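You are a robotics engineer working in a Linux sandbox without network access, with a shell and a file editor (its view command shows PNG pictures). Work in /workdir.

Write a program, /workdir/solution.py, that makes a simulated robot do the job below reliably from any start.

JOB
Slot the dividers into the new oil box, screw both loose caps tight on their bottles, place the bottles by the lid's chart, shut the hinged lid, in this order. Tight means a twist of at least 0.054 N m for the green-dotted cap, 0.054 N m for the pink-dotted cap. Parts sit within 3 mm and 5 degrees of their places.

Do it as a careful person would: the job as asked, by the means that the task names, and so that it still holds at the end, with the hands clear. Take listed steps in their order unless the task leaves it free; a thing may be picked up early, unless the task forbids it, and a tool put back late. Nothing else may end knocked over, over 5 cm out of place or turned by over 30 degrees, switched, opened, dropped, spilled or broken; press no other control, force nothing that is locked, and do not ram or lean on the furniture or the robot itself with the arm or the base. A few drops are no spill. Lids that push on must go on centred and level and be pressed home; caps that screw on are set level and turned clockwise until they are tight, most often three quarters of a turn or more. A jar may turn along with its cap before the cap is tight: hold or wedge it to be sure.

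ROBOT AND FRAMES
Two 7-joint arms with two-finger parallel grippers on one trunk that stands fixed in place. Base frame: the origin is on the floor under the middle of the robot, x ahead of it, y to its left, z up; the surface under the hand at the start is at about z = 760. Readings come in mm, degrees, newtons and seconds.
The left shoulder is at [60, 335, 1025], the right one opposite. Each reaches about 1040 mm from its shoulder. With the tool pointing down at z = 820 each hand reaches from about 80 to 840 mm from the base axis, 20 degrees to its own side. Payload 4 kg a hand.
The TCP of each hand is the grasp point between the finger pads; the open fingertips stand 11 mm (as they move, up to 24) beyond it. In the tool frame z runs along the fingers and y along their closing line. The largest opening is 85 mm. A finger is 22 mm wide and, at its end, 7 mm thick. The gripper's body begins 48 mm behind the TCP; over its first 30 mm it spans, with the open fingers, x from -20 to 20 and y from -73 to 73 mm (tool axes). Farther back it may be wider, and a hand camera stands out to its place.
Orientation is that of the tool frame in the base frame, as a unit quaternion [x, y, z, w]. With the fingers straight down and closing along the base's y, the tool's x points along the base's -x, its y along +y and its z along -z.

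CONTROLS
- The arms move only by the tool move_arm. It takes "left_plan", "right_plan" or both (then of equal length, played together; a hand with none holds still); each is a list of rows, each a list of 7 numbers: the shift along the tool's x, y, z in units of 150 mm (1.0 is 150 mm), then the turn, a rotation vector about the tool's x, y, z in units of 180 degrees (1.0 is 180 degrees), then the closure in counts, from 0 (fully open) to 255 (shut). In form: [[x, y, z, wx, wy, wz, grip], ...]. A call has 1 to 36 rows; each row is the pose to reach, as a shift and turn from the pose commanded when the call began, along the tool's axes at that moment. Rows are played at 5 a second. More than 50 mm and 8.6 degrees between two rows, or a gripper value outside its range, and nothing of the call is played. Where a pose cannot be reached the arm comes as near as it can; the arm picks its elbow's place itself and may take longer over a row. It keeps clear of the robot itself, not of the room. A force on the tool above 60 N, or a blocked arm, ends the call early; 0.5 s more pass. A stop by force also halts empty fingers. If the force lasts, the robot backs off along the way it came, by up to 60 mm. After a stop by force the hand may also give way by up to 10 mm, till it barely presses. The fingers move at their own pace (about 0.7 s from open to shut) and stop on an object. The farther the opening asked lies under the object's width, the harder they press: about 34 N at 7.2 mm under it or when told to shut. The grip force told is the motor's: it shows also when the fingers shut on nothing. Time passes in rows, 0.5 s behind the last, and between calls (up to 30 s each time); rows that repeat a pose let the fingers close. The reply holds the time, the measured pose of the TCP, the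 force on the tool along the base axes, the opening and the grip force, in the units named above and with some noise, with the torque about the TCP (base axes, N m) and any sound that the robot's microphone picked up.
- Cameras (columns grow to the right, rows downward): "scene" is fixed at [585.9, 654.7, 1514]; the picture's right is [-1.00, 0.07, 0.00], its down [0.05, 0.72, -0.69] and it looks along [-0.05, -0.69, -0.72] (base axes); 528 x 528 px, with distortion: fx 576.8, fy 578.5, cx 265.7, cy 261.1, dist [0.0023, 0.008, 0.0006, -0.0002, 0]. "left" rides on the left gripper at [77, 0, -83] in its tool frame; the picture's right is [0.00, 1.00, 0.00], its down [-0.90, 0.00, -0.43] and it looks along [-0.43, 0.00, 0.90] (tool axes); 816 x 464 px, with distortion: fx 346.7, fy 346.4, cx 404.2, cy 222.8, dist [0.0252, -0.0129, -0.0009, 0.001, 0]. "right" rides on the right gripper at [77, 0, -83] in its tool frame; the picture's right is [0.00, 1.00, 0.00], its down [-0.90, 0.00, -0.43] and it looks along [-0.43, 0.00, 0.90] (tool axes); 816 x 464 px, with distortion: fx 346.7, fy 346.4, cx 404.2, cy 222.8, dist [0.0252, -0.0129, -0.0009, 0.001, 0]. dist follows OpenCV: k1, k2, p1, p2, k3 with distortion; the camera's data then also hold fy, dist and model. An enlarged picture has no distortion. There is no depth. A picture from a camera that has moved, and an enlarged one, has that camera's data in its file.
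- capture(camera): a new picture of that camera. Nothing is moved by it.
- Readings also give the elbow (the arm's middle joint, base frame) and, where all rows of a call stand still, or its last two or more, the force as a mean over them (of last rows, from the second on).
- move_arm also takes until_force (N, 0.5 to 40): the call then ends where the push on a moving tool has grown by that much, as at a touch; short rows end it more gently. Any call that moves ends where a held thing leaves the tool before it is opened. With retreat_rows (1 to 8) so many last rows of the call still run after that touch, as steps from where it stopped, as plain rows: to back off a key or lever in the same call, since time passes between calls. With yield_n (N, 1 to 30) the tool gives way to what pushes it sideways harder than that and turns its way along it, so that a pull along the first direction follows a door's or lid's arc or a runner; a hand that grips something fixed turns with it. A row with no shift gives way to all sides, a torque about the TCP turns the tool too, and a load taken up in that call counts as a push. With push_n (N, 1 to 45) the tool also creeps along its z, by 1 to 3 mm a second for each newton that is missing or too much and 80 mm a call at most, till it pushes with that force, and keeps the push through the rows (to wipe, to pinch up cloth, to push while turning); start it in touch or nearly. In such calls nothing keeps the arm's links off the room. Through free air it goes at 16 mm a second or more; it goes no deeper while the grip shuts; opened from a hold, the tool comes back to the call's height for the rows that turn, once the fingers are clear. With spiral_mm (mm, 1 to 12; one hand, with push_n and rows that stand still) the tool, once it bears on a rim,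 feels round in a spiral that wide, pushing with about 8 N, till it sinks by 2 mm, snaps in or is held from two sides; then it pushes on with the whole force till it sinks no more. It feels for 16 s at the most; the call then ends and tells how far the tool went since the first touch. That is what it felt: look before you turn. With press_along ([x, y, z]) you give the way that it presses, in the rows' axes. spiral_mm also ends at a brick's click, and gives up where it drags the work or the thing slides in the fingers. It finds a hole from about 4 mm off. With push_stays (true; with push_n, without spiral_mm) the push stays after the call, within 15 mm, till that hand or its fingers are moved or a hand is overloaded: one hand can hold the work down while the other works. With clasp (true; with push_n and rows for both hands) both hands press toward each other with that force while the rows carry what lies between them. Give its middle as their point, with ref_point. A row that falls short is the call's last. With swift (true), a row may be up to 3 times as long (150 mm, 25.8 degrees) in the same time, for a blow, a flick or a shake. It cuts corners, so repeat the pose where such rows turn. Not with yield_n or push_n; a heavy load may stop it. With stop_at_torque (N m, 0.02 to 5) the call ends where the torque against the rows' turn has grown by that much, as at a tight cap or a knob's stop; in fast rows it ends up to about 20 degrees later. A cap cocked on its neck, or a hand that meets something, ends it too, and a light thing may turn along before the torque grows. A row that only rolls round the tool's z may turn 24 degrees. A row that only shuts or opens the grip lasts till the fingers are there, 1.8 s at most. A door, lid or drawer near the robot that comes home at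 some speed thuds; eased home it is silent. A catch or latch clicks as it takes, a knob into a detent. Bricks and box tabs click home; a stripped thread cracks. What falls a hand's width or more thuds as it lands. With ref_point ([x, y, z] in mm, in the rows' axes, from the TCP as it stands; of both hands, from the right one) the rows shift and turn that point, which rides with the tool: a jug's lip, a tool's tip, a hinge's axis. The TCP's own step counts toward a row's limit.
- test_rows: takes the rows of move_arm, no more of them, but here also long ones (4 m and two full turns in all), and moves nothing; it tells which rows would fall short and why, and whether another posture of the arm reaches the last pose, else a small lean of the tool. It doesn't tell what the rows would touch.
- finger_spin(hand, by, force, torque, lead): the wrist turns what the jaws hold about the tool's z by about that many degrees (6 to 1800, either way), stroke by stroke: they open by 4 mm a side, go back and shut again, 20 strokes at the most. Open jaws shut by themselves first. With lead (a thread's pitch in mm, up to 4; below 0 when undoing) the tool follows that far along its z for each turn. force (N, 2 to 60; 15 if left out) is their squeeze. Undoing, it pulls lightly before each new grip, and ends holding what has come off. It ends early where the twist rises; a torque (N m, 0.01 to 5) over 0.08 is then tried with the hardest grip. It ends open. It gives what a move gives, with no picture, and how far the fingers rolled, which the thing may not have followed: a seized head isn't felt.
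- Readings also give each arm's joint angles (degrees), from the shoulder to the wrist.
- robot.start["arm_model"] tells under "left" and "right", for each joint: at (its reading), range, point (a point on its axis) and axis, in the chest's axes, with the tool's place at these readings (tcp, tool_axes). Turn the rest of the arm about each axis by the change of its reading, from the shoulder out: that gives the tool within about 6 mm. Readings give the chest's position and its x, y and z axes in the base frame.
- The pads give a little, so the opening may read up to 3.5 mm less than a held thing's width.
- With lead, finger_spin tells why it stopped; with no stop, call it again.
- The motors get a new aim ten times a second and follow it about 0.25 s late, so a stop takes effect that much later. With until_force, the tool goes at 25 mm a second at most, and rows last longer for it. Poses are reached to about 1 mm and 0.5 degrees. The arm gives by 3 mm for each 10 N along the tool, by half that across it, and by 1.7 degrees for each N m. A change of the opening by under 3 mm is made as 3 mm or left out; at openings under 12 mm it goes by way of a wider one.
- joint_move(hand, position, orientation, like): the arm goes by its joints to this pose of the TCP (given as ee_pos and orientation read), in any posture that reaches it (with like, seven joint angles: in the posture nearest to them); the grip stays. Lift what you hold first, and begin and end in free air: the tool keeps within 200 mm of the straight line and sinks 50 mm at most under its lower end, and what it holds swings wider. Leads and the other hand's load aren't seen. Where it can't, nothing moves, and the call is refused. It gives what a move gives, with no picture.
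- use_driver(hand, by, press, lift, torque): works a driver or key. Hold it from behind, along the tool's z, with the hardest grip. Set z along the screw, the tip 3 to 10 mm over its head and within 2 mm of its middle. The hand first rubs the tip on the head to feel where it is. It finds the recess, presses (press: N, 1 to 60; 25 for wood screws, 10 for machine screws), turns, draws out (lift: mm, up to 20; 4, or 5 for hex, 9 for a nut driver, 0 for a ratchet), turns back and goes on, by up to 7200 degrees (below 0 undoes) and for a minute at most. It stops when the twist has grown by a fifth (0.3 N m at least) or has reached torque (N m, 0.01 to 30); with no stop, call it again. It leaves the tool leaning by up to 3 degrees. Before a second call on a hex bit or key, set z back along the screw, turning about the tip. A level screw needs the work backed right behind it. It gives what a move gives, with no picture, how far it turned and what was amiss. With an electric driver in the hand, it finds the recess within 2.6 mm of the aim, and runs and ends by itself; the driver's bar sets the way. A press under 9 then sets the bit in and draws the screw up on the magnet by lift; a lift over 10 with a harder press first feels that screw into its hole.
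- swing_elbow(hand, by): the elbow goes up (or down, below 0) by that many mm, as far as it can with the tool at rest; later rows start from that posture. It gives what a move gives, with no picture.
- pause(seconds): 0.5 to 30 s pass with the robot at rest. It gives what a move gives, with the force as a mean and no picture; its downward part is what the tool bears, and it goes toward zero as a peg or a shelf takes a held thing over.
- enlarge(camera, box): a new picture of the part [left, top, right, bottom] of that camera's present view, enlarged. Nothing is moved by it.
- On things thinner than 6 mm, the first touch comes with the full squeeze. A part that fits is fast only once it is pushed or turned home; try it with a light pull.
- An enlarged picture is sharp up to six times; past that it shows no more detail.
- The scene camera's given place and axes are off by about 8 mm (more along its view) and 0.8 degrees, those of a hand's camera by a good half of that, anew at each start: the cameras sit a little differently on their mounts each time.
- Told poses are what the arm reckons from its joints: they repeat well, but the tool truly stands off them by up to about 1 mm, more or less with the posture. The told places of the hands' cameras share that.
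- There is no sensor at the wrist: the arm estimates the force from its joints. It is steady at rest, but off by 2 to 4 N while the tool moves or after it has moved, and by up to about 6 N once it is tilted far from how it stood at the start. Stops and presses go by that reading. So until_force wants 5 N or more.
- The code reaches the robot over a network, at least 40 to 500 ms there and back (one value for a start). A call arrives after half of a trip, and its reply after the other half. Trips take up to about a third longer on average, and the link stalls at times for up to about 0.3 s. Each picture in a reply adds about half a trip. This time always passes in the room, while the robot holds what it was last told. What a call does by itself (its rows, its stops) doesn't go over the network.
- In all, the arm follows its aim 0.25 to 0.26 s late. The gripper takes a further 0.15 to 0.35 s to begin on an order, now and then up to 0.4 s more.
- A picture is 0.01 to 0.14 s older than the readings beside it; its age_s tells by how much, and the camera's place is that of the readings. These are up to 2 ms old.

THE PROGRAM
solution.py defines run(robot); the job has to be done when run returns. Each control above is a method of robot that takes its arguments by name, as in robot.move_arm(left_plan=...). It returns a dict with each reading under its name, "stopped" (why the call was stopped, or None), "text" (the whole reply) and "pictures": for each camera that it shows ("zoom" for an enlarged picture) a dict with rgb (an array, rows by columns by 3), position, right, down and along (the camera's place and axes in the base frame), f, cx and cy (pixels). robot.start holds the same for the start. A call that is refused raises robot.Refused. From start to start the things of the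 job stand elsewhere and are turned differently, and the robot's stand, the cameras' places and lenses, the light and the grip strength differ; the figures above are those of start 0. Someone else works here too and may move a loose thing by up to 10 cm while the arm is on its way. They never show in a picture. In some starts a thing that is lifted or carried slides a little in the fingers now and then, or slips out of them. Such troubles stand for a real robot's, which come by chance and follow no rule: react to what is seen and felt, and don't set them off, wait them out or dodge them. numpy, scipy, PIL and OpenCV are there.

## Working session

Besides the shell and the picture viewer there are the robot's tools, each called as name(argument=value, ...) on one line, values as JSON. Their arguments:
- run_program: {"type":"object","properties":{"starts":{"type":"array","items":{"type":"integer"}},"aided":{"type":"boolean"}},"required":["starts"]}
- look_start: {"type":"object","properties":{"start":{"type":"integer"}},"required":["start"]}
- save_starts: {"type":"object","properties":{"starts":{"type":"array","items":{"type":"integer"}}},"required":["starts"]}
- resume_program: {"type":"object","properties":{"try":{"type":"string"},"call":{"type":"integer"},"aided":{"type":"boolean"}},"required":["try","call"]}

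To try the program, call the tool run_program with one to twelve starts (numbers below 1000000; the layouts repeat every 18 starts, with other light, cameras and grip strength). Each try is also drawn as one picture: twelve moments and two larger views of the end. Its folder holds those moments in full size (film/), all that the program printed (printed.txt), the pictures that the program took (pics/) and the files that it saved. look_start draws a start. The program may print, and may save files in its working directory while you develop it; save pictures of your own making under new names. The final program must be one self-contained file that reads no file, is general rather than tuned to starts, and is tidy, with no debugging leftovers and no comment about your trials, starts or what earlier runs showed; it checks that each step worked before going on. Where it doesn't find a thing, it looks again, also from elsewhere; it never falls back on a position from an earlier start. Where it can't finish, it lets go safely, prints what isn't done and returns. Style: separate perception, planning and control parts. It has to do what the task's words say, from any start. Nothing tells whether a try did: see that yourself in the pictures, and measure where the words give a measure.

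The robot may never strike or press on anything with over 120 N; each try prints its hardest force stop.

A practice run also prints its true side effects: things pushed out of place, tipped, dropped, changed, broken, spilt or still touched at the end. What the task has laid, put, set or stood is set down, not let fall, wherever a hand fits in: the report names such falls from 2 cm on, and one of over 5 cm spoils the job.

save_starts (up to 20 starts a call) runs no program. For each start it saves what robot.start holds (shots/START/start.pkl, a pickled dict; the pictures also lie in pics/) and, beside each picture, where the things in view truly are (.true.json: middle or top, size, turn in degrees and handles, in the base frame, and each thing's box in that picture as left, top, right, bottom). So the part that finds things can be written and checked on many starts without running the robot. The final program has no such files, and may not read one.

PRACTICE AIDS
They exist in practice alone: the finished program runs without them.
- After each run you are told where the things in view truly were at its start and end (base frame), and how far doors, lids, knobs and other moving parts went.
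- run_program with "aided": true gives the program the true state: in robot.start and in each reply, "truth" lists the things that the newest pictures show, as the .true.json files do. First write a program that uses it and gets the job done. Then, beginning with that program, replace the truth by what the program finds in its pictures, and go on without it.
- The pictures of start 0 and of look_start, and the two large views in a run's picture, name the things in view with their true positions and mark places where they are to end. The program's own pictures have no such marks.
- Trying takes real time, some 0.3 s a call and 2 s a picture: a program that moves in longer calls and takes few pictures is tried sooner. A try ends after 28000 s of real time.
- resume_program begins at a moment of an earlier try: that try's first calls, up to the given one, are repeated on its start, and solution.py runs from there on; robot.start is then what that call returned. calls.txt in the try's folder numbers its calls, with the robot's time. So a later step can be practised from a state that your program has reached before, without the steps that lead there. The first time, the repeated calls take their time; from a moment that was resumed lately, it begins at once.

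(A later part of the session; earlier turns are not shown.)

```bash
cd /workdir && cat src/30_planning.py | head -330
```

```text
# ======================================================================================
# Planning
# ======================================================================================

SHOULDER = {"left": np.array([60.0, 335.0, 1025.0]), "right": np.array([60.0, -335.0, 1025.0])}
UPPER_ARM, FOREARM, WRIST_TO_TCP = 421.0, 314.4, 309.5
WRIST_RANGE = (265.0, 712.0)            # distance from the shoulder at which the arm is at ease
ROLL_RANGE = 160.0                      # either way from the direction in which the arm points
JAW_CLEARANCE = 12.0                    # the jaws come down this much wider than the thing
PINCH_OPENING = DIVIDER_HEIGHT + 10.0
HANDS_MEET = np.array([500.0, -20.0, MAT_Z])    # where both arms work together with most ease


def best_of(plans, complaint):
    """Of pairs of a merit and a plan, the best plan."""
    if not plans:
        raise Setback(complaint)
    return max(plans, key=lambda plan: plan[0])[1]


def first(options, complaint):
    for option in options:
        return option
    raise Setback(complaint)


def item_shape(item):
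    """Points on a bottle or cap."""
    across = np.linalg.svd(item.axis[None])[2][1:]
    ring = np.array([heading(a)[:2] for a in range(0, 360, 45)]) @ across * item.radius
    return np.vstack([item.base + h * item.axis + ring for h in np.linspace(0.0, HEIGHT[item.kind], 4)])


def divider_shape(divider):
    return divider.middle + lattice(-divider.half * [1, 0, 1], divider.half * [1, 0, 1], 12.0) @ divider.axes.T


def top_edge(shape):
    """Of a divider's shape, the two ends of the edge that belongs on top."""
    return shape.reshape(-1, 4, 3)[[0, -1], -1]


def between(start, goal, shift=15.0, turn=8.0):
    """Poses on the straight way from one pose to the other, the first left out."""
    change = goal - start
    swing = np.hypot(abs(change[3]) + abs(change[5]), change[4])
    count = int(max(1, np.ceil(norm(change[:3]) / shift), np.ceil(swing / turn)))
    return [start + change * k / count for k in range(1, count + 1)]


def tray(middle, frame, half):
    """The five boards of the box or of its lid, each as middle, axes and half size."""
    boards = []
    for axis, end in ((0, 1), (0, -1), (1, 1), (1, -1), (2, 1)):
        size = half.copy()
        size[axis] = WALL / 2 if axis < 2 else (FLOOR_Z - MAT_Z) / 2
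        boards.append((middle + end * (half[axis] - size[axis]) * frame[:, axis], frame, size))
    return boards


class Obstacles:
    """What stands on the table, as blocks and cylinders, but for the thing that is handled."""

    def __init__(self, world, without=None):
        box, self.mat, self.failed = world.box, world.mat, world.failed
        self.blocks = [board for block in box.blocks(world.lid) for board in tray(*block)] + world.holders
        self.blocks += [(divider.middle, divider.axes, divider.half + [0.0, 1.2, 0.0])
                        for divider in world.dividers + box.slots()[:world.seated] if divider is not without]
        self.cylinders = []
        for item in world.items:
            if item is not without:
                self.cylinders.append((item.base, item.axis, CAP_RADIUS, HEIGHT[item.kind]))
                if item.kind != "cap":
                    self.cylinders.append((item.base, item.axis, BODY_RADIUS, 37.0))

    def distance(self, points):
        """How far each point is from the nearest thing (the table and the mat aside)."""
        gaps = [np.abs((points - middle) @ frame) - half for middle, frame, half in self.blocks]
        for base, axis, radius, length in self.cylinders:
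            along = (points - base) @ axis
            out = norm(points - base - along[:, None] * axis)
            gaps.append(np.c_[out - radius, np.abs(along - length / 2) - length / 2, np.full(len(out), -1e3)])
        gaps = np.array(gaps)
        return (norm(np.maximum(gaps, 0.0)) + np.minimum(gaps.max(axis=2), 0.0)).min(axis=0)

    def clearance(self, shape, hand_poses, enough=30.0):
        """The least gap that a shape, riding with the tool, leaves at these poses."""
        points = np.vstack([from_tool(p, shape) for p in hand_poses])
        ground = np.where(self.mat.margin(points) > -2.0, MAT_Z, TABLE_Z)
        if np.any(points[:, 2] < ground - 0.5):
            return -10.0
        points = points[points[:, 2] < RIM_Z + LID_LENGTH + enough]
        return min(enough, self.distance(points).min()) if len(points) else enough


def facing(hand, point):
    return azimuth(point[:3] - SHOULDER[hand])


def unwound(hand, hand_pose):
    """The same pose, its side given by the angle that keeps the wrist nearest to mid-range."""
    middle = facing(hand, hand_pose)
    return pose(hand_pose[:3], middle + wrap(hand_pose[3] - middle), *hand_pose[4:])


def wrist_and_elbow(hand, hand_pose):
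    """Where they are, from the shoulder, when the elbow is as high as it can be."""
    wrist = hand_pose[:3] - WRIST_TO_TCP * axes(hand_pose)[:, 2] - SHOULDER[hand]
    span = norm(wrist)
    rise = (np.arcsin(wrist[2] / span)
            + np.arccos(np.clip((UPPER_ARM ** 2 + span ** 2 - FOREARM ** 2) / (2 * UPPER_ARM * span), -1.0, 1.0)))
    return wrist, UPPER_ARM * (np.cos(rise) * heading(azimuth(wrist)) + np.sin(rise) * UP)


def in_reach(hand, hand_pose, roll=ROLL_RANGE, bend=12.0):
    """Whether the arm takes that pose well away from its limits and from straight joints."""
    wrist, elbow = wrist_and_elbow(hand, hand_pose)
    forearm, tool, outward = (wrist - elbow) / FOREARM, axes(hand_pose)[:, 2], heading(azimuth(wrist))
    inward = forearm[2] * outward - (forearm @ outward) * UP
    bent = np.arccos(np.clip(forearm @ tool, -1.0, 1.0))
    return bool(WRIST_RANGE[0] < norm(wrist) < WRIST_RANGE[1] and elbow @ outward > 80.0
                and bend < np.degrees(bent) < 113.0 and tool @ inward > -0.5 * np.sin(bent)
                and abs(hand_pose[3] - facing(hand, hand_pose)) <= roll)


def drawn_into_reach(hand, hand_pose):
    """The pose, shifted toward or away from the shoulder as far as the arm's length needs it."""
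    wrist = wrist_and_elbow(hand, hand_pose)[0]
    limits = np.sqrt(np.maximum(np.add(WRIST_RANGE, (-10.0, 10.0)) ** 2 - wrist[2] ** 2, 0.0))
    return shifted(hand_pose, (np.clip(norm(wrist[:2]), *limits) - norm(wrist[:2])) * heading(azimuth(wrist)))


def route(hand, obstacles, shape, start, goal, margin):
    """Up, across and down again, as low as the way is free."""
    for height in max(start[2], goal[2]) + np.r_[0.0:90.0:5.0, 90.0:300.0:15.0]:
        corners = [raised(p, height - p[2]) for p in (start, goal)]
        across = [drawn_into_reach(hand, p) for p in corners[:1] + between(*corners, 20.0, 12.0)]
        if obstacles.clearance(shape, across) >= margin:
            break
    way = [start] + corners + [goal]
    way = [p for a, b in zip(way, way[1:]) if norm(b - a) > 0.5 for p in between(a, b, 44.0, 7.9)]
    return [drawn_into_reach(hand, p) for p in way[:-1]] + [goal]


def viewpoint(target, side, lean, distance, tilt=0.0):
    """The pose in which the hand's camera looks straight at the target from that far."""
    attitude = pose(np.zeros(3), side, lean, tilt)
    return shifted(attitude, target - axes(attitude) @ (CAMERA_AT + distance * CAMERA_ALONG))


def reachable_viewpoint(hand, world, target, side, lean, distance):
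    """That viewpoint, slanted away from the shoulder and drawn back as far as it has to be."""
    obstacles, shape = Obstacles(world), hand_shape(85.0)
    outward = np.radians(side - facing(hand, target))
    for extra, slant in product((0.0, 30.0, 60.0), (0.0, 8.0, 16.0, 24.0, 32.0, 40.0, -10.0, -20.0)):
        view = unwound(hand, viewpoint(target, side, lean + slant * np.cos(outward), distance + extra,
                                       -slant * np.sin(outward)))
        if in_reach(hand, view) and obstacles.clearance(shape, [view]) > 15.0:
            return view
    return None


def end_views(hand, world, cap):
    """Poses from which the hand's camera has a clear sight of one end of a lying cap."""
    obstacles = Obstacles(world, cap)
    ends = sorted(azimuth(cap.axis) + np.array([0.0, 180.0]), key=lambda end: abs(wrap(end - facing(hand, cap.middle))))
    for lean, end, turn in product((-20.0, -5.0), ends, (0.0, 25.0, -25.0)):
        view = reachable_viewpoint(hand, world, cap.middle, end + turn, lean, 200.0)
        if view is not None:
            sight = unit(from_tool(view, CAMERA_AT) - cap.middle)
            if abs(sight @ cap.axis) > 0.45 and obstacles.distance(cap.middle + np.outer(np.arange(15.0, 200.0, 5.0), sight)).min() > 8.0:
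                yield view


def calibration_views(hand, world):
    """Poses that show the box from all round, near and far, and in different parts of the picture."""
    middle, way = world.box.point(0.0, 0.0, RIM_Z), 1.0 if hand == "right" else -1.0
    for turn, lean, distance, aside in ((140, 0, 270, 90), (140, 0, 270, -90), (50, 15, 200, 0), (-40, 15, 330, 60),
                                        (-130, 0, 220, -70), (-130, 0, 220, 70)):
        side = facing(hand, middle) + way * turn
        yield reachable_viewpoint(hand, world, middle + aside * heading(side + 90.0), side, lean, distance)


def survey_view(hand, eye, target, side):
    """A pose with the camera near `eye` that has the target in the clear part of the picture."""
    changes = product((0.0, -40.0, 40.0, 80.0, 120.0), (0.0, 40.0, 80.0), (0.0, 20.0, -20.0))
    for out, drop, turn in sorted(changes, key=lambda change: abs(change[0]) + 1.5 * change[1] + 2.5 * abs(change[2])):
        camera = eye + out * heading(facing(hand, eye)) - drop * UP
        sight = unit(target - camera) @ rotation((side + turn) * UP)
        attitude = pose(np.zeros(3), side + turn, np.degrees(np.arctan2(sight[0], -sight[2])) + 14.0,
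                        np.degrees(np.arcsin(sight[1])) / 2)
        view = unwound(hand, shifted(attitude, camera - axes(attitude) @ CAMERA_AT))
        if in_reach(hand, view):
            return view
    return None


def pad_reach(lean):
    """How far below the TCP the lowest corner of a pad is at that lean."""
    return TIP * np.cos(np.radians(lean)) + PAD_HALF * np.sin(np.radians(abs(lean)))


def jaw_clearance(world, item):
    return JAW_CLEARANCE / 2 if item.upright and world.box.holds(item.base) else JAW_CLEARANCE


def pad_line(item):
    """How near to its base the pads may come: they take bottles by the cap or neck."""
    return {"bottle": 44.0, "open": 42.0, "cap": 2.5}[item.kind]


def grasp_from_above(item, side, lean, shallow=0.0):
    point = item.middle + (pad_line(item) - HEIGHT[item.kind] / 2 + shallow + pad_reach(lean)) * UP
    return pose(point - 18.0 * np.sin(np.radians(lean)) * heading(side), side, lean)


def grasp_astride(item, way, slant, line, spare):
    """The jaws astride an item that lies or leans, the camera toward its top (way 1) or its base (-1).

    The hand is at that slant to the item. The pads stay that far from its base and from its underside.
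    """
    yaw = azimuth(item.axis)
    across = np.cross(item.axis, heading(yaw + 90.0))
    point = item.base + (line + pad_reach(slant)) * item.axis + (spare - item.radius + pad_reach(90.0 - slant)) * across
    return pose(point, yaw + 90.0 * (1.0 - way), way * (slant - item.tilt))


def grasp_by_ends(item, turn, lean, aside):
    """The jaws on the two ends of a lying item."""
    attitude = pose(item.middle + aside * heading(azimuth(item.axis) + 90.0), azimuth(item.axis) + turn, lean)
    beyond = (item.radius - 2.0 - PAD_HALF * np.sin(np.radians(abs(lean)))) / np.cos(np.radians(lean))
    return backed(attitude, fingertip(HEIGHT[item.kind]) - beyond)


def moved_with(grasp, before, after):
    """The same grasp of an item that is not quite where it was."""
    turn = wrap(azimuth(after.axis) - azimuth(before.axis)) if before.lying else 0.0
    return pose(after.middle + rotation(turn * UP) @ (grasp[:3] - before.middle), grasp[3] + turn, *grasp[4:])


def delivery(grasp, point, target, side, lean):
    """The pose that brings a point of the thing, taken in that grasp, to the target.

    The point lies in the thing's middle plane, which the jaws have drawn to their own middle.
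    """
    attitude = pose(np.zeros(3), side, lean)
    return shifted(attitude, target - axes(attitude) @ (in_tool(grasp, point) * [1, 0, 1]))


def rate(hand, obstacles, shape, hand_pose, rise=60.0, roll=ROLL_RANGE):
    """The gap that the hand keeps on its way down to that pose, less where it has failed; None out of reach."""
    if not (in_reach(hand, hand_pose, roll) and in_reach(hand, raised(hand_pose, rise), roll)):
        return None
    failures = sum(norm(p[:3] - hand_pose[:3]) < 8.0 and abs(wrap(2 * (p[3] - hand_pose[3]))) < 40.0 for p in obstacles.failed)
    return obstacles.clearance(shape, [raised(hand_pose, h) for h in np.linspace(0.0, rise, 4)], 12.0) - 5.0 * failures


def best_side(hand, obstacles, opening, pose_at):
    """Of all sides, the pose with the most room and the least twist of the wrist, with its merit."""
    shape, options = hand_shape(opening), []
    for side in np.arange(-180.0, 180.0, 15.0):
        option = unwound(hand, pose_at(side))
        gap = rate(hand, obstacles, shape, option)
        if gap is not None and gap > 0.5:
            options.append((gap - abs(option[3] - facing(hand, option)) / 45.0, option))
    return max(options, key=lambda option: option[0], default=(-np.inf, None))


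def plan_transfer(hand, world, item, target):
    """A grasp of a standing item and the pose that stands it at the target; or None."""
    obstacles, width = Obstacles(world, item), 2 * CAP_RADIUS
    there, plans = replace(item, base=target), []
    for lean in (0.0, 10.0, 18.0, 26.0):
        merit_down, down = best_side(hand, obstacles, width + jaw_clearance(world, there), lambda s: grasp_from_above(there, s, lean))
        if down is not None:
            merit_up, up = best_side(hand, obstacles, width + jaw_clearance(world, item), lambda s: grasp_from_above(item, s, lean))
            if up is not None:
                plans.append((min(merit_up, merit_down) - lean / 10.0, (up, down)))
    return max(plans, key=lambda plan: plan[0], default=(0.0, None))[1]


def plan_upright_grasp(hand, world, item):
    """A grasp from straight above, a shallow one where the mat's edge is in the way; or None."""
    obstacles = Obstacles(world, item)
    for shallow in (0.0, MAT_Z - TABLE_Z - 1.0):
        _, grasp = best_side(hand, obstacles, 2 * CAP_RADIUS + JAW_CLEARANCE, lambda side: grasp_from_above(item, side, 0.0, shallow))
        if grasp is not None:
            return grasp
    return None


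def grasp_divider(divider, side, lean):
    point = divider.top + (pad_reach(lean) - 13.0 - abs(lean) / 10.0) * UP
    return pose(point - 18.0 * np.sin(np.radians(lean)) * heading(side), side, lean)


def leans_for_slot(world, slot):
    """The leans at which the right hand can bring a divider into the slot, each with its merit."""
    obstacles, shape = Obstacles(world), hand_shape(12.0)
    gaps = {lean: rate("right", obstacles, shape, unwound("right", grasp_divider(slot, slot.yaw, lean)), roll=166.0)
            for lean in (0.0, 10.0, -10.0, 20.0, -20.0, 28.0, -28.0)}
    return {lean: gap - abs(lean) / 4.0 for lean, gap in gaps.items() if gap is not None and gap > -1.0}


def plan_divider(world, divider, slot):
    """A grasp of a standing divider that will do for the slot too, the camera at its outer end."""
    obstacles, shape, plans = Obstacles(world, divider), hand_shape(24.0), []
    for (lean, merit), flip in product(leans_for_slot(world, slot).items(), (0.0, 180.0)):
        up, down = (unwound("right", grasp_divider(*where, lean)) for where in ((divider, divider.yaw + flip), (slot, slot.yaw)))
        gap = rate("right", obstacles, shape, up)
        if gap is not None and gap > -1.0:
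            plans.append((min(merit, gap - abs(lean) / 4.0) - abs(up[3] - down[3]) / 90.0, up))
    return best_of(plans, "no free grasp of the divider")


def holding_level(load, top, yaw):
    """The pose in which the right hand holds a divider level, the middle of its top edge at that point."""
    ends = top_edge(load)
    edge = ends[1] - ends[0]
    attitude = pose(top, yaw, np.degrees(np.arctan(edge[2] / edge[0])))
    return unwound("right", shifted(attitude, -axes(attitude) @ ends.mean(axis=0)))


def plan_to_square_up(world, divider, load, side):
    """The pose that stands the divider, as the right hand holds it, on a bare part of the mat."""
    obstacles, shape, plans = Obstacles(world, divider), np.vstack([hand_shape(DIVIDER_THICKNESS), load]), []
    for (x, y, turn), flip in product(((-10.0, -100.0, 0.0), (-10.0, -120.0, 0.0), (-100.0, -20.0, 90.0)), (0.0, 180.0)):
        down = holding_level(load, world.box.point(x, y, MAT_Z + DIVIDER_HEIGHT), world.box.yaw + turn + flip)
        gap = rate("right", obstacles, shape, down, roll=166.0)
```

```bash
cd /workdir && sed -n 331,540p src/30_planning.py; cat src/40_control.py
```

```text
        if gap is not None and gap > 3.0:
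            plans.append((gap - abs(down[3] - side) / 45.0, down))
    return best_of(plans, "no free place for the divider")


def next_divider(world, slot):
    """The divider to take next: one that leans or lies on the box, else one that fits, standing rather than flat."""
    return best_of([((abs(d.roll) not in (0.0, 90.0) or world.box.holds(d.middle), d.length == slot.length, not d.roll), d)
                    for d in world.dividers if d.roll or d.length == slot.length], "no divider for the next slot is in sight")


def pinch_at(divider, along, flip):
    """The jaws astride a fallen divider: their tips on the mat or, on a steep one, higher than a holder."""
    tips = MAT_Z if abs(divider.roll) > 45.0 else max(divider.top[2] - 10.0, MAT_Z + HOLDER_HALF[2] + 5.0)
    return unwound("right", pose(np.r_[divider.middle[:2], tips + TIP] + along * heading(divider.yaw), divider.yaw + flip))


def plan_pinch(world, divider, reach):
    """The pinch with the most room, up to that far from the divider's middle."""
    obstacles, shape, plans = Obstacles(world, divider), hand_shape(PINCH_OPENING), []
    for along, flip in product(np.linspace(-reach, reach, 21), (0.0, 180.0)):
        pinch = pinch_at(divider, along, flip)
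        gap = rate("right", obstacles, shape, pinch)
        if gap is not None:
            plans.append((min(gap, 6.0) - abs(along) / 30.0 - abs(pinch[3] - facing("right", pinch)) / 180.0, pinch))
    return best_of(plans, "the divider is out of reach")


def lies_clear(world, divider):
    """Whether a divider lies flat on the bare mat, with room for the jaws at its middle."""
    obstacles = Obstacles(world, divider)
    return bool(abs(divider.roll) == 90.0 and obstacles.distance(divider_shape(divider)).min() > 3.0
                and obstacles.clearance(hand_shape(PINCH_OPENING), [pinch_at(divider, 0.0, 0.0)]) > 2.0)


def plan_to_lay_flat(world, divider):
    """A pinch of a divider that lies on or near something, and the pose that lays it on the bare mat."""
    obstacles, plans = Obstacles(world, divider), []
    pinch, shape = plan_pinch(world, divider, divider.length / 2), hand_shape(PINCH_OPENING)
    along = in_tool(pinch, divider.middle)[0]
    for spot, side in product(lattice((-120.0, -200.0, MAT_Z), (40.0, -20.0, MAT_Z), 15.0), (0.0, 90.0, 180.0, -90.0)):
        laid = Divider(world.box.place(spot) + divider.half[1] * UP, world.box.yaw + side, divider.length, 90.0)
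        room = min(obstacles.distance(divider_shape(laid)).min(), world.mat.margin(divider_shape(laid)).min())
        if room > 6.0:
            down = pinch_at(laid, -along, 0.0)
            room = min(room, *(rate("right", obstacles, shape, p) or 0.0 for p in (down, pinch_at(laid, 0.0, 0.0))))
            plans.append((min(room, 12.0) - norm(down[:3] - pinch[:3]) / 100.0 - abs(down[3] - pinch[3]) / 90.0, down))
    return pinch, best_of(plans, "no free place for the divider")


def plan_handover(world, divider, pinch):
    """Where the right hand offers a pinched divider, slanting up to the left; the left hand's pose
    at that end; and the roll with which it then brings the right edge to the top."""
    middle = world.box.point(-60.0, -95.0, MAT_Z + 95.0)
    offer = delivery(pinch, divider.middle, middle, -90.0, -30.0)
    way = np.sign((axes(offer) @ axes(pinch).T @ divider.axes[:, 2])[0])
    end = middle - (divider.length / 2 - 20.0 + TIP) * axes(offer)[:, 0]
    return offer, pose(end, 90.0 * (way - 1.0), 0.0, -60.0 * way), 90.0 * way


def plans_to_hold(world, item, grasp):
    """Ways for the right hand to hold the body of a bottle that hangs in the left hand.

    Each is the left hand's pose, and the right hand's poses in waiting and at the bottle.
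    """
    obstacles, shape = Obstacles(world, item), hand_shape(45.0)
    front, right = -BOX_HALF - 35.0
    spots = [world.box.point(x, y, MAT_Z) for x, y in ((front, 50.0), (front, 10.0), (front, -30.0), (-50.0, right), (-10.0, right))]
    for lift, side, spot in product((60.0, 85.0), (90.0, 75.0), sorted(spots, key=lambda spot: norm(spot - HANDS_MEET))):
        base = spot + lift * UP
        left = delivery(grasp, item.base, base, side, 0.0)
        hold = pose(base + 17.0 * UP, side, 85.0)
        waiting, hold = backed(hold, 130.0), backed(hold, 13.0)
        if (in_reach("left", left) and in_reach("right", hold) and in_reach("right", waiting)
                and obstacles.clearance(shape, [waiting, *between(waiting, hold, 40.0)]) > 6.0):
            yield left, waiting, hold


def free_spots(world, item, room=24.0):
    """Places on the mat, in reach of the left hand, where the item could stand with room around it; the nearest first."""
    mat = world.mat
    spots = lattice((*-mat.half, MAT_Z), (*mat.half, MAT_Z), 14.0) @ rotation(mat.yaw * UP).T + np.r_[mat.centre, 0.0]
    spots = spots[(mat.margin(spots) > 22.0) & (norm((spots - SHOULDER["left"])[:, :2]) < WRIST_RANGE[1] - 35.0)
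                  & (world.box.local(spots)[:, 1] > -BOX_HALF[1] - 40.0)]
    obstacles = Obstacles(world, item)
    gaps = np.min([obstacles.distance(spots + h * UP) for h in (10.0, 50.0, 110.0)], axis=0)
    spots = spots[gaps > item.radius + room]
    return spots[np.argsort(norm(spots - item.middle))]


def room_to_turn(world, bottle, place):
    """Whether the left hand can turn all the way round on the bottle, were it to stand there."""
    sides = facing("left", place) + np.arange(-ROLL_RANGE, ROLL_RANGE + 1.0, 20.0)
    poses = [grasp_from_above(Item("bottle", place, UP), side, 0.0) for side in sides]
    return (in_reach("left", raised(poses[1], 60.0))
            and Obstacles(world, bottle).clearance(hand_shape(2 * CAP_RADIUS + JAW_CLEARANCE), poses) > 2.5)


def has_room(hand, obstacles, width, hand_pose, gap=0.5):
    """Whether the hand, opened for a thing of that width, can come down to the pose."""
    return (rate(hand, obstacles, hand_shape(width + JAW_CLEARANCE), unwound(hand, hand_pose), 45.0) or 0.0) > gap


def turns_to_upright(hand, obstacles, item, spots):
    """Pairs of poses that hold an item by its cap: as it lies or leans, and standing at one of the spots."""
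    holds = sorted(product((1.0, -1.0), (68.0, 58.0, 45.0, 30.0, 10.0)), key=lambda hold: abs(hold[1] - item.tilt))
    for spare, (way, slant) in product((2.5, item.radius - 5.0), holds):
        flat = unwound(hand, grasp_astride(item, way, slant, pad_line(item), spare))
        if abs(flat[4]) > 46.0 or way * slant < -46.0 or not has_room(hand, obstacles, 2 * CAP_RADIUS, flat):
            continue
        for spot, turn in product(spots, sorted(range(-160, 181, 20), key=abs)):
            erect = unwound(hand, delivery(flat, item.base, spot, flat[3] + turn, way * slant))
            if (all(in_reach(hand, p, 125.0, 25.0) for p in between(raised(flat, 50.0), raised(erect, 30.0), 100.0, 15.0)[::-1])
                    and has_room(hand, obstacles, 2 * CAP_RADIUS, erect, 3.0)):
                yield flat, erect


def laid_at(item, spot, yaw):
    return replace(item, base=spot + item.radius * UP - HEIGHT[item.kind] / 2 * heading(yaw), axis=heading(yaw))


def plans_to_right(hand, world, item):
    """Pairs of a grasp and a pose that stand a fallen item up, or lay an overturned cap on its side."""
    obstacles, spots = Obstacles(world, item), free_spots(world, item)
    if item.overturned:
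        for spot, yaw in product(spots[:60:12], np.arange(0.0, 360.0, 45.0)):
            for flat, erect in turns_to_upright(hand, obstacles, laid_at(item, spot, yaw), [item.top]):
                yield erect, flat
    else:
        yield from turns_to_upright(hand, obstacles, item, spots[:80:5])


def can_be_righted(world, item, moved):
    """Whether the left hand could turn the item, once it has been moved like that."""
    later = replace(world, items=[moved if other is item else other for other in world.items])
    return any(plans_to_right("left", later, moved))


def grasps_of_fallen(item):
    """Grasps from above on the body of an item that lies or leans. With each come the item's width
    there and the lean at which the hand then holds it level."""
    line = min(HEIGHT[item.kind] / 2, 22.0) - PAD_HALF
    slants = [slant for slant in item.tilt + np.array([0.0, 20.0, -20.0]) if abs(slant - 90.0) < 35.0]
    for spare, slant, aside, way in product((2.5, item.radius - 5.0), slants, (0.0, -5.0, 5.0, -8.0, 8.0), (1.0, -1.0)):
        yield grasp_astride(item, way, slant, line + aside, spare), 2 * item.radius, way * (slant - 90.0)
    for aside, lean, turn in product((0.0, 4.0, -4.0), (0.0, 20.0, -20.0), (90.0, -90.0) if item.lying else ()):
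        yield grasp_by_ends(item, turn, lean, aside), HEIGHT[item.kind], lean


def plan_to_move_fallen(hand, world, item):
    """A grasp of a fallen item, the pose that lays it where it is easily stood up, and its width; or None."""
    obstacles = Obstacles(world, item)
    grasps = [grasp for grasp in grasps_of_fallen(item) if has_room(hand, obstacles, grasp[1], grasp[0])][:2]
    for spot, turn in product(free_spots(world, item)[::3] if grasps else (), (70.0, -70.0, 100.0, -100.0)):
        yaw = facing("left", spot) + turn
        laid = laid_at(item, spot, yaw)
        if obstacles.distance(item_shape(laid)).min() < 15.0 or (norm(laid.middle - item.middle) < 15.0 and laid.axis @ item.axis > 0.9):
            continue
        for grasp, width, lean in grasps:
            down = unwound(hand, delivery(grasp, item.middle, laid.middle, grasp[3] + yaw - azimuth(item.axis), lean))
            if (has_room(hand, obstacles, width, down, 5.0)
                    and all(can_be_righted(world, item, laid_at(item, spot, yaw + error)) for error in (-10.0, 10.0))):
                return unwound(hand, grasp), down, width
    return None


def plans_to_set_aside(world, item, spots):
    """A standing item, with pairs of poses in which the left hand takes it to one of the spots."""
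    for spot in islice(spots, 8):
        plan = plan_transfer("left", world, item, spot + item.overturned * HEIGHT[item.kind] * UP)
        if plan is not None:
            yield item, *plan


def plans_to_make_room(world, item):
    """Ways to set aside an overturned cap itself, or one of the standing things near the item."""
    def gap(other):
        return norm((item_shape(item) - other.middle)[:, :2]).min()

    if item.overturned:
        yield from plans_to_set_aside(world, item, (spot for spot in free_spots(world, item, 35.0)[::3] if can_be_righted(
            world, item, replace(item, base=spot + HEIGHT[item.kind] * UP))))
    for other in sorted(world.items, key=gap):
        if other is not item and (other.upright or other.overturned) and gap(other) < 60.0:
            yield from plans_to_set_aside(world, other, (spot for spot in free_spots(world, other) if norm(spot - item.middle) > 110.0))


def lid_path(box, side, offset):
    """Poses and openings with which the open jaws, astride the lid, swing it shut.

    The far finger pushes the lid over; then the lid sinks onto the near one and rides it down.
    """
    path = []
    for angle in np.arange(LID_OPEN, 3.9, -2.0):
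        slant = np.interp(angle, [0.0, 50.0, 70.0], [45.0, 40.0, 28.0])
        attitude = pose(np.zeros(3), box.yaw + side, 0.0, -slant * np.sign(side))
        along = axes(attitude)[:, 2]
        across = np.cross(along, box.axes[:, 1])
        across *= np.sign(across[2])
        lip, back = (box.lid_point(angle, LID_LENGTH, offset, out) for out in (0.0, LID_DEPTH))
        opening = np.interp(angle, [20.0, 40.0, 62.0, 80.0], [85.0, 58.0, 58.0, 85.0])
        bite = np.interp(angle, [4.0, 14.0, 60.0, 90.0], [4.0, 15.0, 15.0, 11.0])
        pushing = np.clip((angle - 50.0) / 6.0, 0.0, 1.0)
        middle = pushing * (back @ across - opening / 2) + (1 - pushing) * (lip @ across + opening / 2)
        depth = (max(lip @ along, back @ along) + bite) - fingertip(opening)
        point = lip + (middle - lip @ across) * across + (depth - lip @ along) * along
        path.append((shifted(attitude, point), opening))
        if angle == LID_OPEN:
            path = [(shifted(path[0][0], gap * across), opening) for gap in (12.0, 8.0, 4.0, 0.0)]
    return path + [(shifted(path[-1][0], -gap * across), opening) for gap in (2.0, 4.0, 6.0)]

# ======================================================================================
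# Control
# ======================================================================================

EASY_POSTURE = [0.0, 20.0, 0.0, 80.0, 0.0, 80.0, 0.0]


def closure(opening):
    return float(np.clip(255.0 * (1.0 - opening / 85.0), 0.0, 255.0))


class Arm:
    """One arm. Rows count from the pose last commanded, so that pose is tracked here: each call
    ends a little off it at random, and a small filter averages those readings."""

    def __init__(self, robot, name):
        self.robot, self.name = robot, name
        self.reply, self.camera = robot.start, Camera()
        self.opening = self.width
        self.load = None                # points of the thing held, in the tool frame
        self.origin = None              # the pose in which it can be put back
        self.pose = pose(np.zeros(3), facing(name, self.read("ee_pos")))
        self.resync()

    def read(self, key):
        return np.array(self.reply[f"{self.name}_{key}"], float)

    @property
    def width(self):
        return float(self.read("gripper_width"))

    def measured(self):
        """The pose as last read."""
        side, pitch, roll = Rotation.from_quat(self.read("orientation")).as_euler("ZYX", degrees=True)
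        return pose(self.read("ee_pos"), self.pose[3] + wrap(side - self.pose[3]), -pitch, wrap(roll - 180.0))

    def resync(self):
        self.pose = self.measured()
        self.axes = axes(self.pose)
        self.doubt_shift, self.doubt_turn = 100.0, 10.0

    def look(self, target=None, half=None):
        """A picture from the hand's camera; with a target, enlarged to that far on either side."""
        self.reply = self.robot.pause(seconds=0.5)
        hand_pose = self.measured()
        if target is None:
            picture = self.robot.capture(camera=self.name)["pictures"][self.name]
        else:
            box = zoom_box(self.robot.start["pictures"][self.name], hand_pose, target, half)
            picture = self.robot.enlarge(camera=self.name, box=box)["pictures"]["zoom"]
        return View(self.camera, picture, hand_pose, self.width)

    def rows(self, poses, openings):
        return [[*map(float, (p[:3] - self.pose[:3]) @ self.axes / 150.0),
                 *map(float, rotation_vector(self.axes.T @ axes(p)) / 180.0),
                 closure(opening)] for p, opening in zip(poses, openings)]

    def send(self, rows, **options):
        self.reply = self.robot.move_arm(**{f"{self.name}_plan": rows}, **options)

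    def play(self, poses, openings, **options):
        """One call of move_arm. Tells whether the last pose was reached."""
        self.send(self.rows(poses, openings), **options)
        start, goal = self.pose, poses[-1]
        self.opening = openings[-1]
        self.pose = (start + goal) / 2
        found = self.measured()
        miss, twist = found[:3] - goal[:3], rotation_vector(axes(found) @ axes(goal).T)
        if self.reply["stopped"] or "push_n" in options or norm(miss) > 4.0 or norm(twist) > 2.5:
            self.resync()
            return False
        self.pose, self.axes = goal.copy(), axes(goal)
        self.doubt_shift += np.radians(norm(goal[:3] - start[:3])) ** 2 * self.doubt_turn + 0.002
        gain = self.doubt_shift / (self.doubt_shift + 0.16)
        self.pose[:3] += gain * miss
        self.doubt_shift *= 1.0 - gain
        if norm(goal[3:] - start[3:]) > 1.0:
            gain = self.doubt_turn / (self.doubt_turn + 0.09)
            self.axes = rotation(gain * twist) @ self.axes
            self.doubt_turn = self.doubt_turn * (1.0 - gain) + 0.001
        return True

    def follow(self, goals, opening=None, shift=45.0, turn=8.0, **options):
        """Goes through the poses, as far as it gets. Tells whether the last one was reached."""
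        poses = [p for a, b in zip([self.pose, *goals], goals) for p in between(a, b, shift, turn)]
        opening = self.opening if opening is None else opening
        while poses:
            poses, count = between(self.pose, poses[0], 49.0, 8.4) + poses[1:], 1
            while count < min(36, len(poses)) and np.abs(poses[count] - self.pose)[3:].sum() < 175.0:
                count += 1
            arrived = self.play(poses[:count], [opening] * count, **options)
            poses = poses[count:]
            if self.load is not None and self.width < 1.0:
                self.load = None
                raise Setback("the thing slipped out of the fingers")
            if self.reply["stopped"]:
                return False
        return arrived

    def move(self, goals, opening=None, **options):
        """Like follow, in free air: the last pose has to be reached."""
        for _ in range(3):
            if self.follow(goals, opening, **options):
                return
            if self.reply["stopped"]:
                raise Setback(self.reply["stopped"])
            goals = goals[-1:]
        raise OutOfReach("a pose is out of reach")

    def lower(self, goal, expected, force=6.0, step=5.0):
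        """Goes slowly until it touches or arrives. Tells how far above the goal it ended.

        The force reading can jump by itself, so a touch higher up than expected is tried once more.
        """
        self.follow([goal], shift=step, until_force=force)
        if self.read("ee_pos")[2] - goal[2] > expected:
            self.rise(3.0)
            self.follow([goal], shift=step, until_force=force)
        return self.read("ee_pos")[2] - goal[2]

    def press(self, force):
        """Pushes along the tool with that force. Tells at what height it came to rest."""
        self.send([[0.0] * 6 + [closure(self.opening)]] * 5, push_n=force)
        self.resync()
        return self.pose[2]

    def feel_height(self, point, side, lean, force):
        """Presses with shut fingers on the point. Tells how far above it they came to rest."""
        touch = pose(point + pad_reach(lean) * UP - 18.0 * np.sin(np.radians(lean)) * heading(side), side, lean)
        self.move([raised(touch, 14.0)], 0.0)
        height = self.lower(raised(touch, -8.0), 10.5, force, 3.0) - 8.0
        self.rise(30.0)
        return height

    def rise(self, height):
        """Straight up from where the hand is, whatever it was told last."""
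        self.resync()
        self.move([raised(self.pose, height)])

    def roll(self, degrees, step, **options):
        """Turns the tool about its own axis; clockwise, seen from behind, is positive."""
        turns = np.linspace(0.0, degrees, int(np.ceil(abs(degrees) / step)) + 1)[1:]
        self.send([[0.0] * 5 + [float(turn) / 180.0, closure(self.opening)] for turn in turns], **options)
        self.pose[3] -= degrees * (0.5 if self.reply["stopped"] else 1.0)
        self.resync()

    def jaws(self, opening):
        self.opening = opening
        self.send([[0.0] * 6 + [closure(opening)]])

    def grasp(self, points, *widths):
        """Shuts on a thing of one of those widths, which then rides with the tool."""
        self.jaws(0.0)
        if not any(max(1.0, width - 3.5) < self.width < width + 1.5 for width in widths):
            raise Setback(f"the jaws closed to {self.width:.1f} mm on a thing {widths[0]:.0f} mm wide")
        self.origin = self.measured()
        self.load = in_tool(self.origin, points)

    def held(self):
        """Where the points of the thing held are now."""
        return from_tool(self.measured(), self.load)

    def take_over(self, other, width):
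        """Shuts on the thing that the other hand holds, which then lets go."""
        self.grasp(other.held(), width)
        self.origin = raised(self.origin, MAT_Z - self.held()[:, 2].min())
        other.release(20.0)

    def release(self, extra):
        self.load = None
        self.jaws(self.width + extra)

    def can_follow(self, goals):
        poses = [p for a, b in zip([self.pose, *goals], goals) for p in between(a, b, 200.0, 30.0)]
        reply = self.robot.test_rows(**{f"{self.name}_plan": self.rows(poses[:36], [self.opening] * 36)})
        return not reply.get(f"{self.name} hand would fall short")

    def travel(self, world, goal, opening=None, without=None):
        """Goes to the pose over whatever stands in the way; with a load, closely and slowly."""
        self.raise_elbow()
        shape, margin, step = hand_shape(max(self.width, opening or 0.0)), 10.0, 45.0
        if self.load is not None:
            shape, margin, step = np.vstack([shape, self.load]), 8.0, 15.0
        self.move(route(self.name, Obstacles(world, without), shape, self.pose, goal, margin), opening, shift=step)

    def raise_elbow(self):
        """Turning the wrist lets the elbow drift down and out; this brings it back up."""
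        sunk = SHOULDER[self.name][2] + wrist_and_elbow(self.name, self.pose)[1][2] - self.read("elbow")[2]
        if sunk > 25.0:
            self.reply = self.robot.swing_elbow(hand=self.name, by=float(sunk))

    @property
    def twisted(self):
        """Whether the shoulder or the wrist has flipped over."""
        joints = self.read("joint angles")
        return bool(abs(joints[0]) > 100.0 or abs(joints[2]) > 100.0 or abs(joints[4]) > 90.0 or joints[5] < 10.0)

    def swing_to(self, goal):
        """Goes to a pose in free air by its joints, ending in an easy posture."""
        self.reply = self.robot.joint_move(hand=self.name, position=goal[:3].tolist(), like=EASY_POSTURE,
                                           orientation=Rotation.from_matrix(axes(goal)).as_quat().tolist())
        self.pose = goal
        self.resync()

    def spin(self, degrees, torque, lead):
        """Turns a cap until the twist reaches that torque. Tells whether it did."""
        self.reply = self.robot.finger_spin(hand=self.name, by=degrees, force=25.0, torque=torque, lead=lead)
        self.opening = self.width
        self.resync()
        return "rose to the torque" in (self.reply["stopped"] or "")
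```

```bash
cd /workdir && sed -n 1,330p src/50_job.py
```

```text
# ======================================================================================
# The job
# ======================================================================================

PARK = {"left": pose((500.0, 460.0, 1050.0), 0.0), "right": pose((500.0, -460.0, 1050.0), 0.0)}
OVERVIEWS = ((500.0, -40.0, 1120.0), (590.0, -80.0, 1060.0), (420.0, -40.0, 1120.0), (540.0, -180.0, 1080.0))
DIVIDER_VIEWS = (((-130.0, -190.0), (-10.0, -190.0), 90.0), ((110.0, -190.0), (-10.0, -190.0), 90.0),   # eye, target; side
                 ((-60.0, -90.0), (-30.0, -140.0), -90.0), ((-10.0, -290.0), (-10.0, -160.0), -90.0),
                 ((-150.0, 0.0), (-100.0, -20.0), -90.0))
SURVEY_PLACES = ((-30.0, 30.0, 0.0), (-30.0, 290.0, 0.0), (-190.0, 200.0, 90.0),      # x, y from the box; side
                 (-90.0, -90.0, 0.0), (-90.0, 400.0, 0.0), (70.0, 170.0, 0.0))
TIGHT_TWIST = 0.10                      # N m; well above the 0.054 N m that count as tight
THREAD_PITCH = 3.3
STROKE = 310.0                          # as far as the wrist turns a cap in one go
HOVER = 45.0                            # height above a grasp from which the last look is taken
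PLACED_WELL, PLACED_WITHIN = 2.0, 3.0   # how near to its place a bottle should be, and has to be
SETBACKS_PER_STEP = 12


class Job:
    def __init__(self, robot):
        self.robot = robot
        self.left, self.right = Arm(robot, "left"), Arm(robot, "right")
        self.world = World()
        self.chart = None
        self.loose = set()              # the numbers of the bottles whose caps are not tight yet
        self.strokes = Counter()        # how often each of those caps has been turned on its neck
        self.placings = Counter()       # how often each bottle has been set in its cell

    # ---- looking -------------------------------------------------------------------

    def aim(self, arm, view_pose, opening=None):
        """Takes the hand's camera to the viewpoint, if there is one. Tells whether it got there."""
        if view_pose is None:
            return False
        if arm.twisted:
            self.park(arm)
        try:
            arm.travel(self.world, view_pose, opening)
        except OutOfReach:
            return False
        return True

    def find_box(self, arm):
        for point in OVERVIEWS:
            arm.move([unwound(arm.name, pose(point, 180.0))], 0.0)
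            view = arm.look()
            arm.camera.grey = commonest_grey(view)
            box = spot_box(view)
            if box is not None:
                self.world.box, self.world.mat = box, Mat(box.centre, np.full(2, 500.0), 0.0)
                return view
        raise Setback("the box is not in sight")

    def calibrate(self, arm):
        """Finds how the hand's camera really sits, from the box as it shows in several poses."""
        world, views = self.world, []
        for view_pose in calibration_views(arm.name, world):
            if self.aim(arm, view_pose, 85.0):
                views.append(arm.look(world.box.point(0.0, 0.0, RIM_Z), 160.0))
        if len(views) < 3:
            raise Setback("the box cannot be seen from enough sides")
        arm.camera.mount = np.zeros(6)
        arm.camera.grey = np.nanmedian([grey_of_mat(view, world.box) for view in views], axis=0)
        box = fit_box(views, world.box, rough=True, calibrate=True)
        if box is None:
            raise Setback("the views of the box do not agree")
        world.box = box
        return views

    def check_box(self, view):
        box = locate_box(view, self.world.box)
        if box is None:
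            raise Setback("the box is not where it was")
        self.world.box = box

    def look_at_box(self, arm, side):
        """Finds the box anew from above."""
        middle = self.world.box.point(0.0, 0.0, RIM_Z)
        for turn, height in ((0.0, 270.0), (0.0, 420.0), (70.0, 420.0), (-70.0, 420.0)):
            if self.aim(arm, survey_view(arm.name, middle + height * UP + 60.0 * heading(side + turn), middle, side + turn)):
                with suppress(Setback):
                    return self.check_box(arm.look())
        raise Setback("the box is not in sight")

    def survey_dividers(self, arm):
        """Looks from two sides, and from more while dividers are missing."""
        world, views = self.world, []
        for eye, target, side in DIVIDER_VIEWS:
            middle = world.box.point(*target, MAT_Z + 15.0)
            if self.aim(arm, survey_view(arm.name, world.box.point(*eye, MAT_Z + 360.0), middle, side), 0.0):
                views.append(Mosaic([arm.look(middle, 175.0), arm.look()]))
            if len(views) > 1:
                world.dividers = find_dividers(views, world)
                if len(world.dividers) >= 4 - world.seated and (len(views) > 2 or not any(d.roll for d in world.dividers)):
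                    break
        world.holders = world.holders or [divider.holder for divider in world.dividers if not divider.roll]

    def survey_items(self, arm):
        """Looks from two places, and from more until nine bottles and their caps are counted."""
        world, views, sightings = self.world, [], []
        middle = world.box.point(-40.0, 160.0, MAT_Z + 30.0)
        for x, y, side in SURVEY_PLACES:
            if not self.aim(arm, survey_view(arm.name, world.box.point(x, y, MAT_Z + 470.0), middle, side), 0.0):
                continue
            whole = arm.look()
            world.box = locate_box(whole, world.box) or world.box
            views.append(Mosaic([arm.look(middle + s * 60.0 * heading(side), 240.0) for s in (-1.0, 1.0)] + [whole]))
            sightings.append(sightings_of_items(views[-1], world))
            if len(views) > 1:
                world.items = find_items(views, sightings)
                name_items(world.items, self.chart)
            if len(views) > 3:
                for number in set(range(9)) - {item.number for item in world.items if item.kind != "cap"}:
                    stray = find_stray_bottle(views, world, self.chart[number])
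                    world.items += [replace(stray, number=number)] if stray else []
            if len(views) > 1 and all_counted(world.items, len(views) // 4):
                return
        world.doubted.clear()
        raise Setback("not all bottles and caps are in sight")

    def look_at_chart(self, arm):
        box = self.world.box
        middle = box.lid_point(LID_OPEN, CHART_ROWS[1], 0.0, CHART_DEPTH)
        for turn, lean, distance in ((-170.0, -28.0, 290.0), (-150.0, -20.0, 330.0), (170.0, -35.0, 260.0)):
            if self.aim(arm, reachable_viewpoint(arm.name, self.world, middle, box.yaw + turn, lean, distance), 85.0):
                self.chart = read_chart(arm.look(middle, 140.0), box)
                if self.chart is not None:
                    return
        raise Setback("the chart cannot be read")

    def look_closely(self, arm, item):
        """Corrects the item's place from near by."""
        found = fit_item([arm.look(item.top, 55.0)], item, 7.0)
        if found is None:
            self.world.doubted.append(item.base)
            raise Setback("the thing is not where it was")
        item.base, item.axis = found.base, found.axis

    def tell_ends(self, arm, cap):
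        """Looks at a lying cap end on, to tell its top from its mouth. Tells whether it could."""
        for view_pose in islice(end_views(arm.name, self.world, cap), 3):
            found = self.aim(arm, view_pose, 85.0) and read_ends(arm.look(cap.middle, 55.0), cap)
            if found:
                cap.base, cap.axis = found.base, found.axis
                return self.aim(arm, drawn_into_reach(arm.name, pose(cap.middle + 230.0 * UP, facing(arm.name, cap.middle))))
        return False

    def off_centre(self, arm, bottles):
        """Measures from near by which of the bottles in the box stand too far from their cells' middles."""
        self.look_at_box(arm, 0.0)
        view = arm.look(self.world.box.point(0.0, 0.0, RIM_Z), 150.0)
        self.check_box(view)
        for bottle in bottles:
            bottle.base = (fit_item([view], bottle, 4.0) or bottle).base
        return [bottle for bottle in bottles if norm(bottle.base - self.world.box.cell(bottle.number))
                > (PLACED_WELL if self.placings[bottle.number] < 3 else PLACED_WITHIN)]

    # ---- handling ------------------------------------------------------------------

    def park(self, arm):
        goal = PARK[arm.name]
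        if self.world.box is not None and norm(arm.pose - goal) > 20.0 and not (arm.twisted and arm.pose[2] > 1020.0):
            with suppress(OutOfReach):
                arm.travel(self.world, goal)
        if arm.twisted or norm(arm.pose - goal) > 20.0:
            arm.swing_to(goal)

    def other(self, arm):
        return self.right if arm is self.left else self.left

    def pick_up(self, arm, grasp, shape, *widths, slack=2.0):
        """Comes down on a thing, grasps and lifts it."""
        self.world.failed.append(grasp)
        arm.move([raised(grasp, 20.0 + slack)])
        if arm.lower(grasp, slack) > slack:
            raise Setback("the fingers came down on something")
        arm.grasp(shape, *widths)
        self.world.failed.pop()
        self.world.doubted.clear()
        arm.move([raised(arm.pose, 10.0)])

    def take(self, arm, item, grasp, width=None):
        """Looks at the item from just above and picks it up. Gives the grasp as it was made."""
        width = width or 2 * (NECK_RADIUS if item.kind == "open" else CAP_RADIUS)
        arm.travel(self.world, raised(grasp, HOVER), width + jaw_clearance(self.world, item))
        planned = replace(item)
        if not item.leaning:
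            self.look_closely(arm, item)
        self.pick_up(arm, moved_with(grasp, planned, item), item_shape(item), width)
        return arm.origin

    def put(self, arm, item, down, extra=JAW_CLEARANCE, hover=14.0):
        """Carries the held item over the pose, sets it down by touch and lets go."""
        arm.travel(self.world, raised(down, hover), without=item)
        if arm.lower(raised(down, -2.5), 11.5) > 11.5:
            raise Setback("the thing met something before it was down")
        arm.release(extra)

    def relocate(self, arm, item, up, down, width=None):
        """Takes the item in the one pose and sets it down in the other."""
        spot, axis = from_tool(down, in_tool(up, item.middle)), axes(down) @ axes(up).T @ item.axis
        grasp = self.take(arm, item, up, width)
        self.put(arm, item, delivery(grasp, item.middle, spot, *down[3:5]))
        item.base, item.axis = spot - HEIGHT[item.kind] / 2 * axis, axis
        arm.move([raised(backed(arm.pose, 25.0), 25.0)])
        self.park(arm)

    def stand_up(self, *items):
        """Turns one of the fallen items toward upright; else moves one, or what is in its way, so that this can be done."""
        world, left = self.world, self.left
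        for item in items:
            if not (item.kind == "cap" and item.lying) or self.tell_ends(left, item):
                for up, down in islice(plans_to_right(left.name, world, item), 12):
                    if left.can_follow([raised(up, 90.0), up, raised(up, 30.0), raised(down, 30.0), down]):
                        return self.relocate(left, item, up, down)
        for arm, item in product((left, self.right), items):
            plan = None if item.overturned else plan_to_move_fallen(arm.name, world, item)
            if plan is not None:
                self.park(self.other(arm))
                return self.relocate(arm, item, *plan)
        return self.set_aside(plans_to_make_room(world, items[0]))

    def set_aside(self, plans):
        self.relocate(self.left, *first(plans, "no way to make room"))

    def put_in_cell(self, arm, bottle, up, down):
        self.look_at_box(arm, down[3])
        grasp = self.take(arm, bottle, up)
        down = delivery(grasp, bottle.base, self.world.box.cell(bottle.number), *down[3:5])
        self.put(arm, bottle, down, JAW_CLEARANCE / 2, RIM_Z - FLOOR_Z + 10.0)
        self.placings[bottle.number] += 1
        arm.rise(30.0)

    def take_divider(self, divider, slot):
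        """Grasps and lifts a standing divider."""
        arm, up = self.right, plan_divider(self.world, divider, slot)
        arm.travel(self.world, raised(up, HOVER), 24.0)
        if fit_divider([arm.look()], [divider], 4.0) is None:
            raise Setback("the divider is not where it was")
        self.pick_up(arm, up, divider_shape(divider), DIVIDER_THICKNESS)
        arm.move([raised(arm.pose, 40.0)], shift=15.0)

    def pinch(self, divider, grasp, *widths):
        """Shuts the jaws on a fallen divider and lifts it."""
        arm = self.right
        arm.travel(self.world, raised(grasp, HOVER), PINCH_OPENING)
        if not wood_at(arm.look(), divider):
            raise Setback("the divider is not where it was")
        self.pick_up(arm, raised(grasp, -3.5), divider_shape(divider), *widths, slack=16.0)
        arm.move([raised(arm.pose, 40.0)], shift=15.0)

    def lay_flat(self, divider):
        """Lays a fallen divider on the bare mat; one that comes up by its faces is let go at a slant."""
        arm = self.right
        up, down = plan_to_lay_flat(self.world, divider)
        self.pinch(divider, up, DIVIDER_HEIGHT - 1.0, DIVIDER_THICKNESS)
        if arm.width < DIVIDER_HEIGHT / 2:
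            down[5] = 30.0 * np.sign(axes(down)[:2, 1] @ (self.world.box.centre - down[:2]))
        arm.travel(self.world, raised(down, 35.0), without=divider)
        arm.lower(raised(down, -2.5), 20.0)
        arm.release(9.0)
        arm.move([backed(arm.pose, 50.0)], shift=10.0)

    def turn_on_edge(self, divider, slot):
        """The right hand picks up a flat divider and takes it anew from the left one, which rolls it."""
        world, left, right = self.world, self.left, self.right
        lean = best_of([(merit, lean) for lean, merit in leans_for_slot(world, slot).items() if lean <= 0.0], "the slot is out of reach")
        self.pinch(divider, plan_pinch(world, divider, 8.0), DIVIDER_HEIGHT - 1.0)
        offer, hold, roll = plan_handover(world, divider, right.origin)
        right.travel(world, offer, without=divider)
        left.travel(world, backed(hold, 50.0), 24.0)
        left.move([hold], shift=15.0)
        left.take_over(right, DIVIDER_THICKNESS)
        right.move([backed(right.pose, 50.0)], 24.0 + DIVIDER_HEIGHT)
        left.roll(roll, 10.0)
        top = top_edge(left.held()).mean(axis=0)
        grasp = delivery(grasp_divider(slot, slot.yaw, lean), slot.top, top, offer[3], offer[4] + lean)
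        right.move([backed(grasp, 40.0)], 24.0)
        right.move([grasp], shift=10.0)
        right.take_over(left, DIVIDER_THICKNESS)
        left.move([backed(left.pose, 50.0)])
        self.park(left)

    def square_up(self, divider):
        """Presses the lower edge of the held divider onto the mat, which sets it level in the fingers."""
        arm = self.right
        down = plan_to_square_up(self.world, divider, arm.load, arm.pose[3])
        arm.travel(self.world, raised(down, 25.0), without=divider)
        arm.lower(raised(down, -6.0), 20.0)
        arm.load = arm.load + (down[2] - arm.press(12.0)) * UP @ axes(down)
        arm.rise(30.0)

    def insert(self, divider):
        """Takes the divider that the hand holds to the next slot, lines its end up with the groove and lowers it."""
        world, arm, depth = self.world, self.right, RIM_Z - FLOOR_Z

        def seated(along, above):
            slot = world.box.slots()[world.seated]
            return holding_level(arm.load, slot.top + along * heading(slot.yaw) + above * UP, slot.yaw)

        for attempt, nudge in enumerate((0.0, 0.0, 0.0, -0.9, 0.9, -1.8, 1.8)):
            arm.travel(world, seated(25.0, depth + 22.0), without=divider)
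            world.box = fit_box([arm.look()], world.box) or world.box
            now, arm.load = arm.measured(), arm.load * [1, 0, 1]
            end = top_edge(arm.held()).mean(axis=0) + divider.length / 2 * heading(now[3])
            arm.load = arm.load + end_offset(arm.look(end - 20.0 * UP, 35.0), end, heading(now[3])) @ axes(now)
            arm.travel(world, seated(nudge, depth + 22.0), without=divider)
            arm.move([seated(nudge, depth + 9.0)])
            if arm.lower(seated(nudge, depth - 10.0), 12.0, 5.0, 2.5) < 2.0 and arm.lower(seated(nudge, -1.5), 10.5, 8.0) < 10.5:
                break
            arm.rise(seated(nudge, depth + 22.0)[2] - arm.pose[2])
            if attempt % 2:
                self.square_up(divider)
        else:
            raise Setback("the divider does not find its grooves")
        arm.release(9.0)
        arm.rise(28.0)
        world.dividers.remove(divider)

    def slot_is_filled(self):
        """Presses on the next slot. Tells whether a divider is home in it."""
        arm, slot = self.right, self.world.box.slots()[self.world.seated]
        lean = best_of([(merit, lean) for lean, merit in leans_for_slot(self.world, slot).items()], "the slot is out of reach")
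        above = unwound(arm.name, raised(grasp_divider(slot, slot.yaw, lean), 35.0))
        arm.travel(self.world, above, 0.0)
        for force in (10.0, 20.0):
            height = arm.feel_height(slot.top, *above[3:5], force)
```

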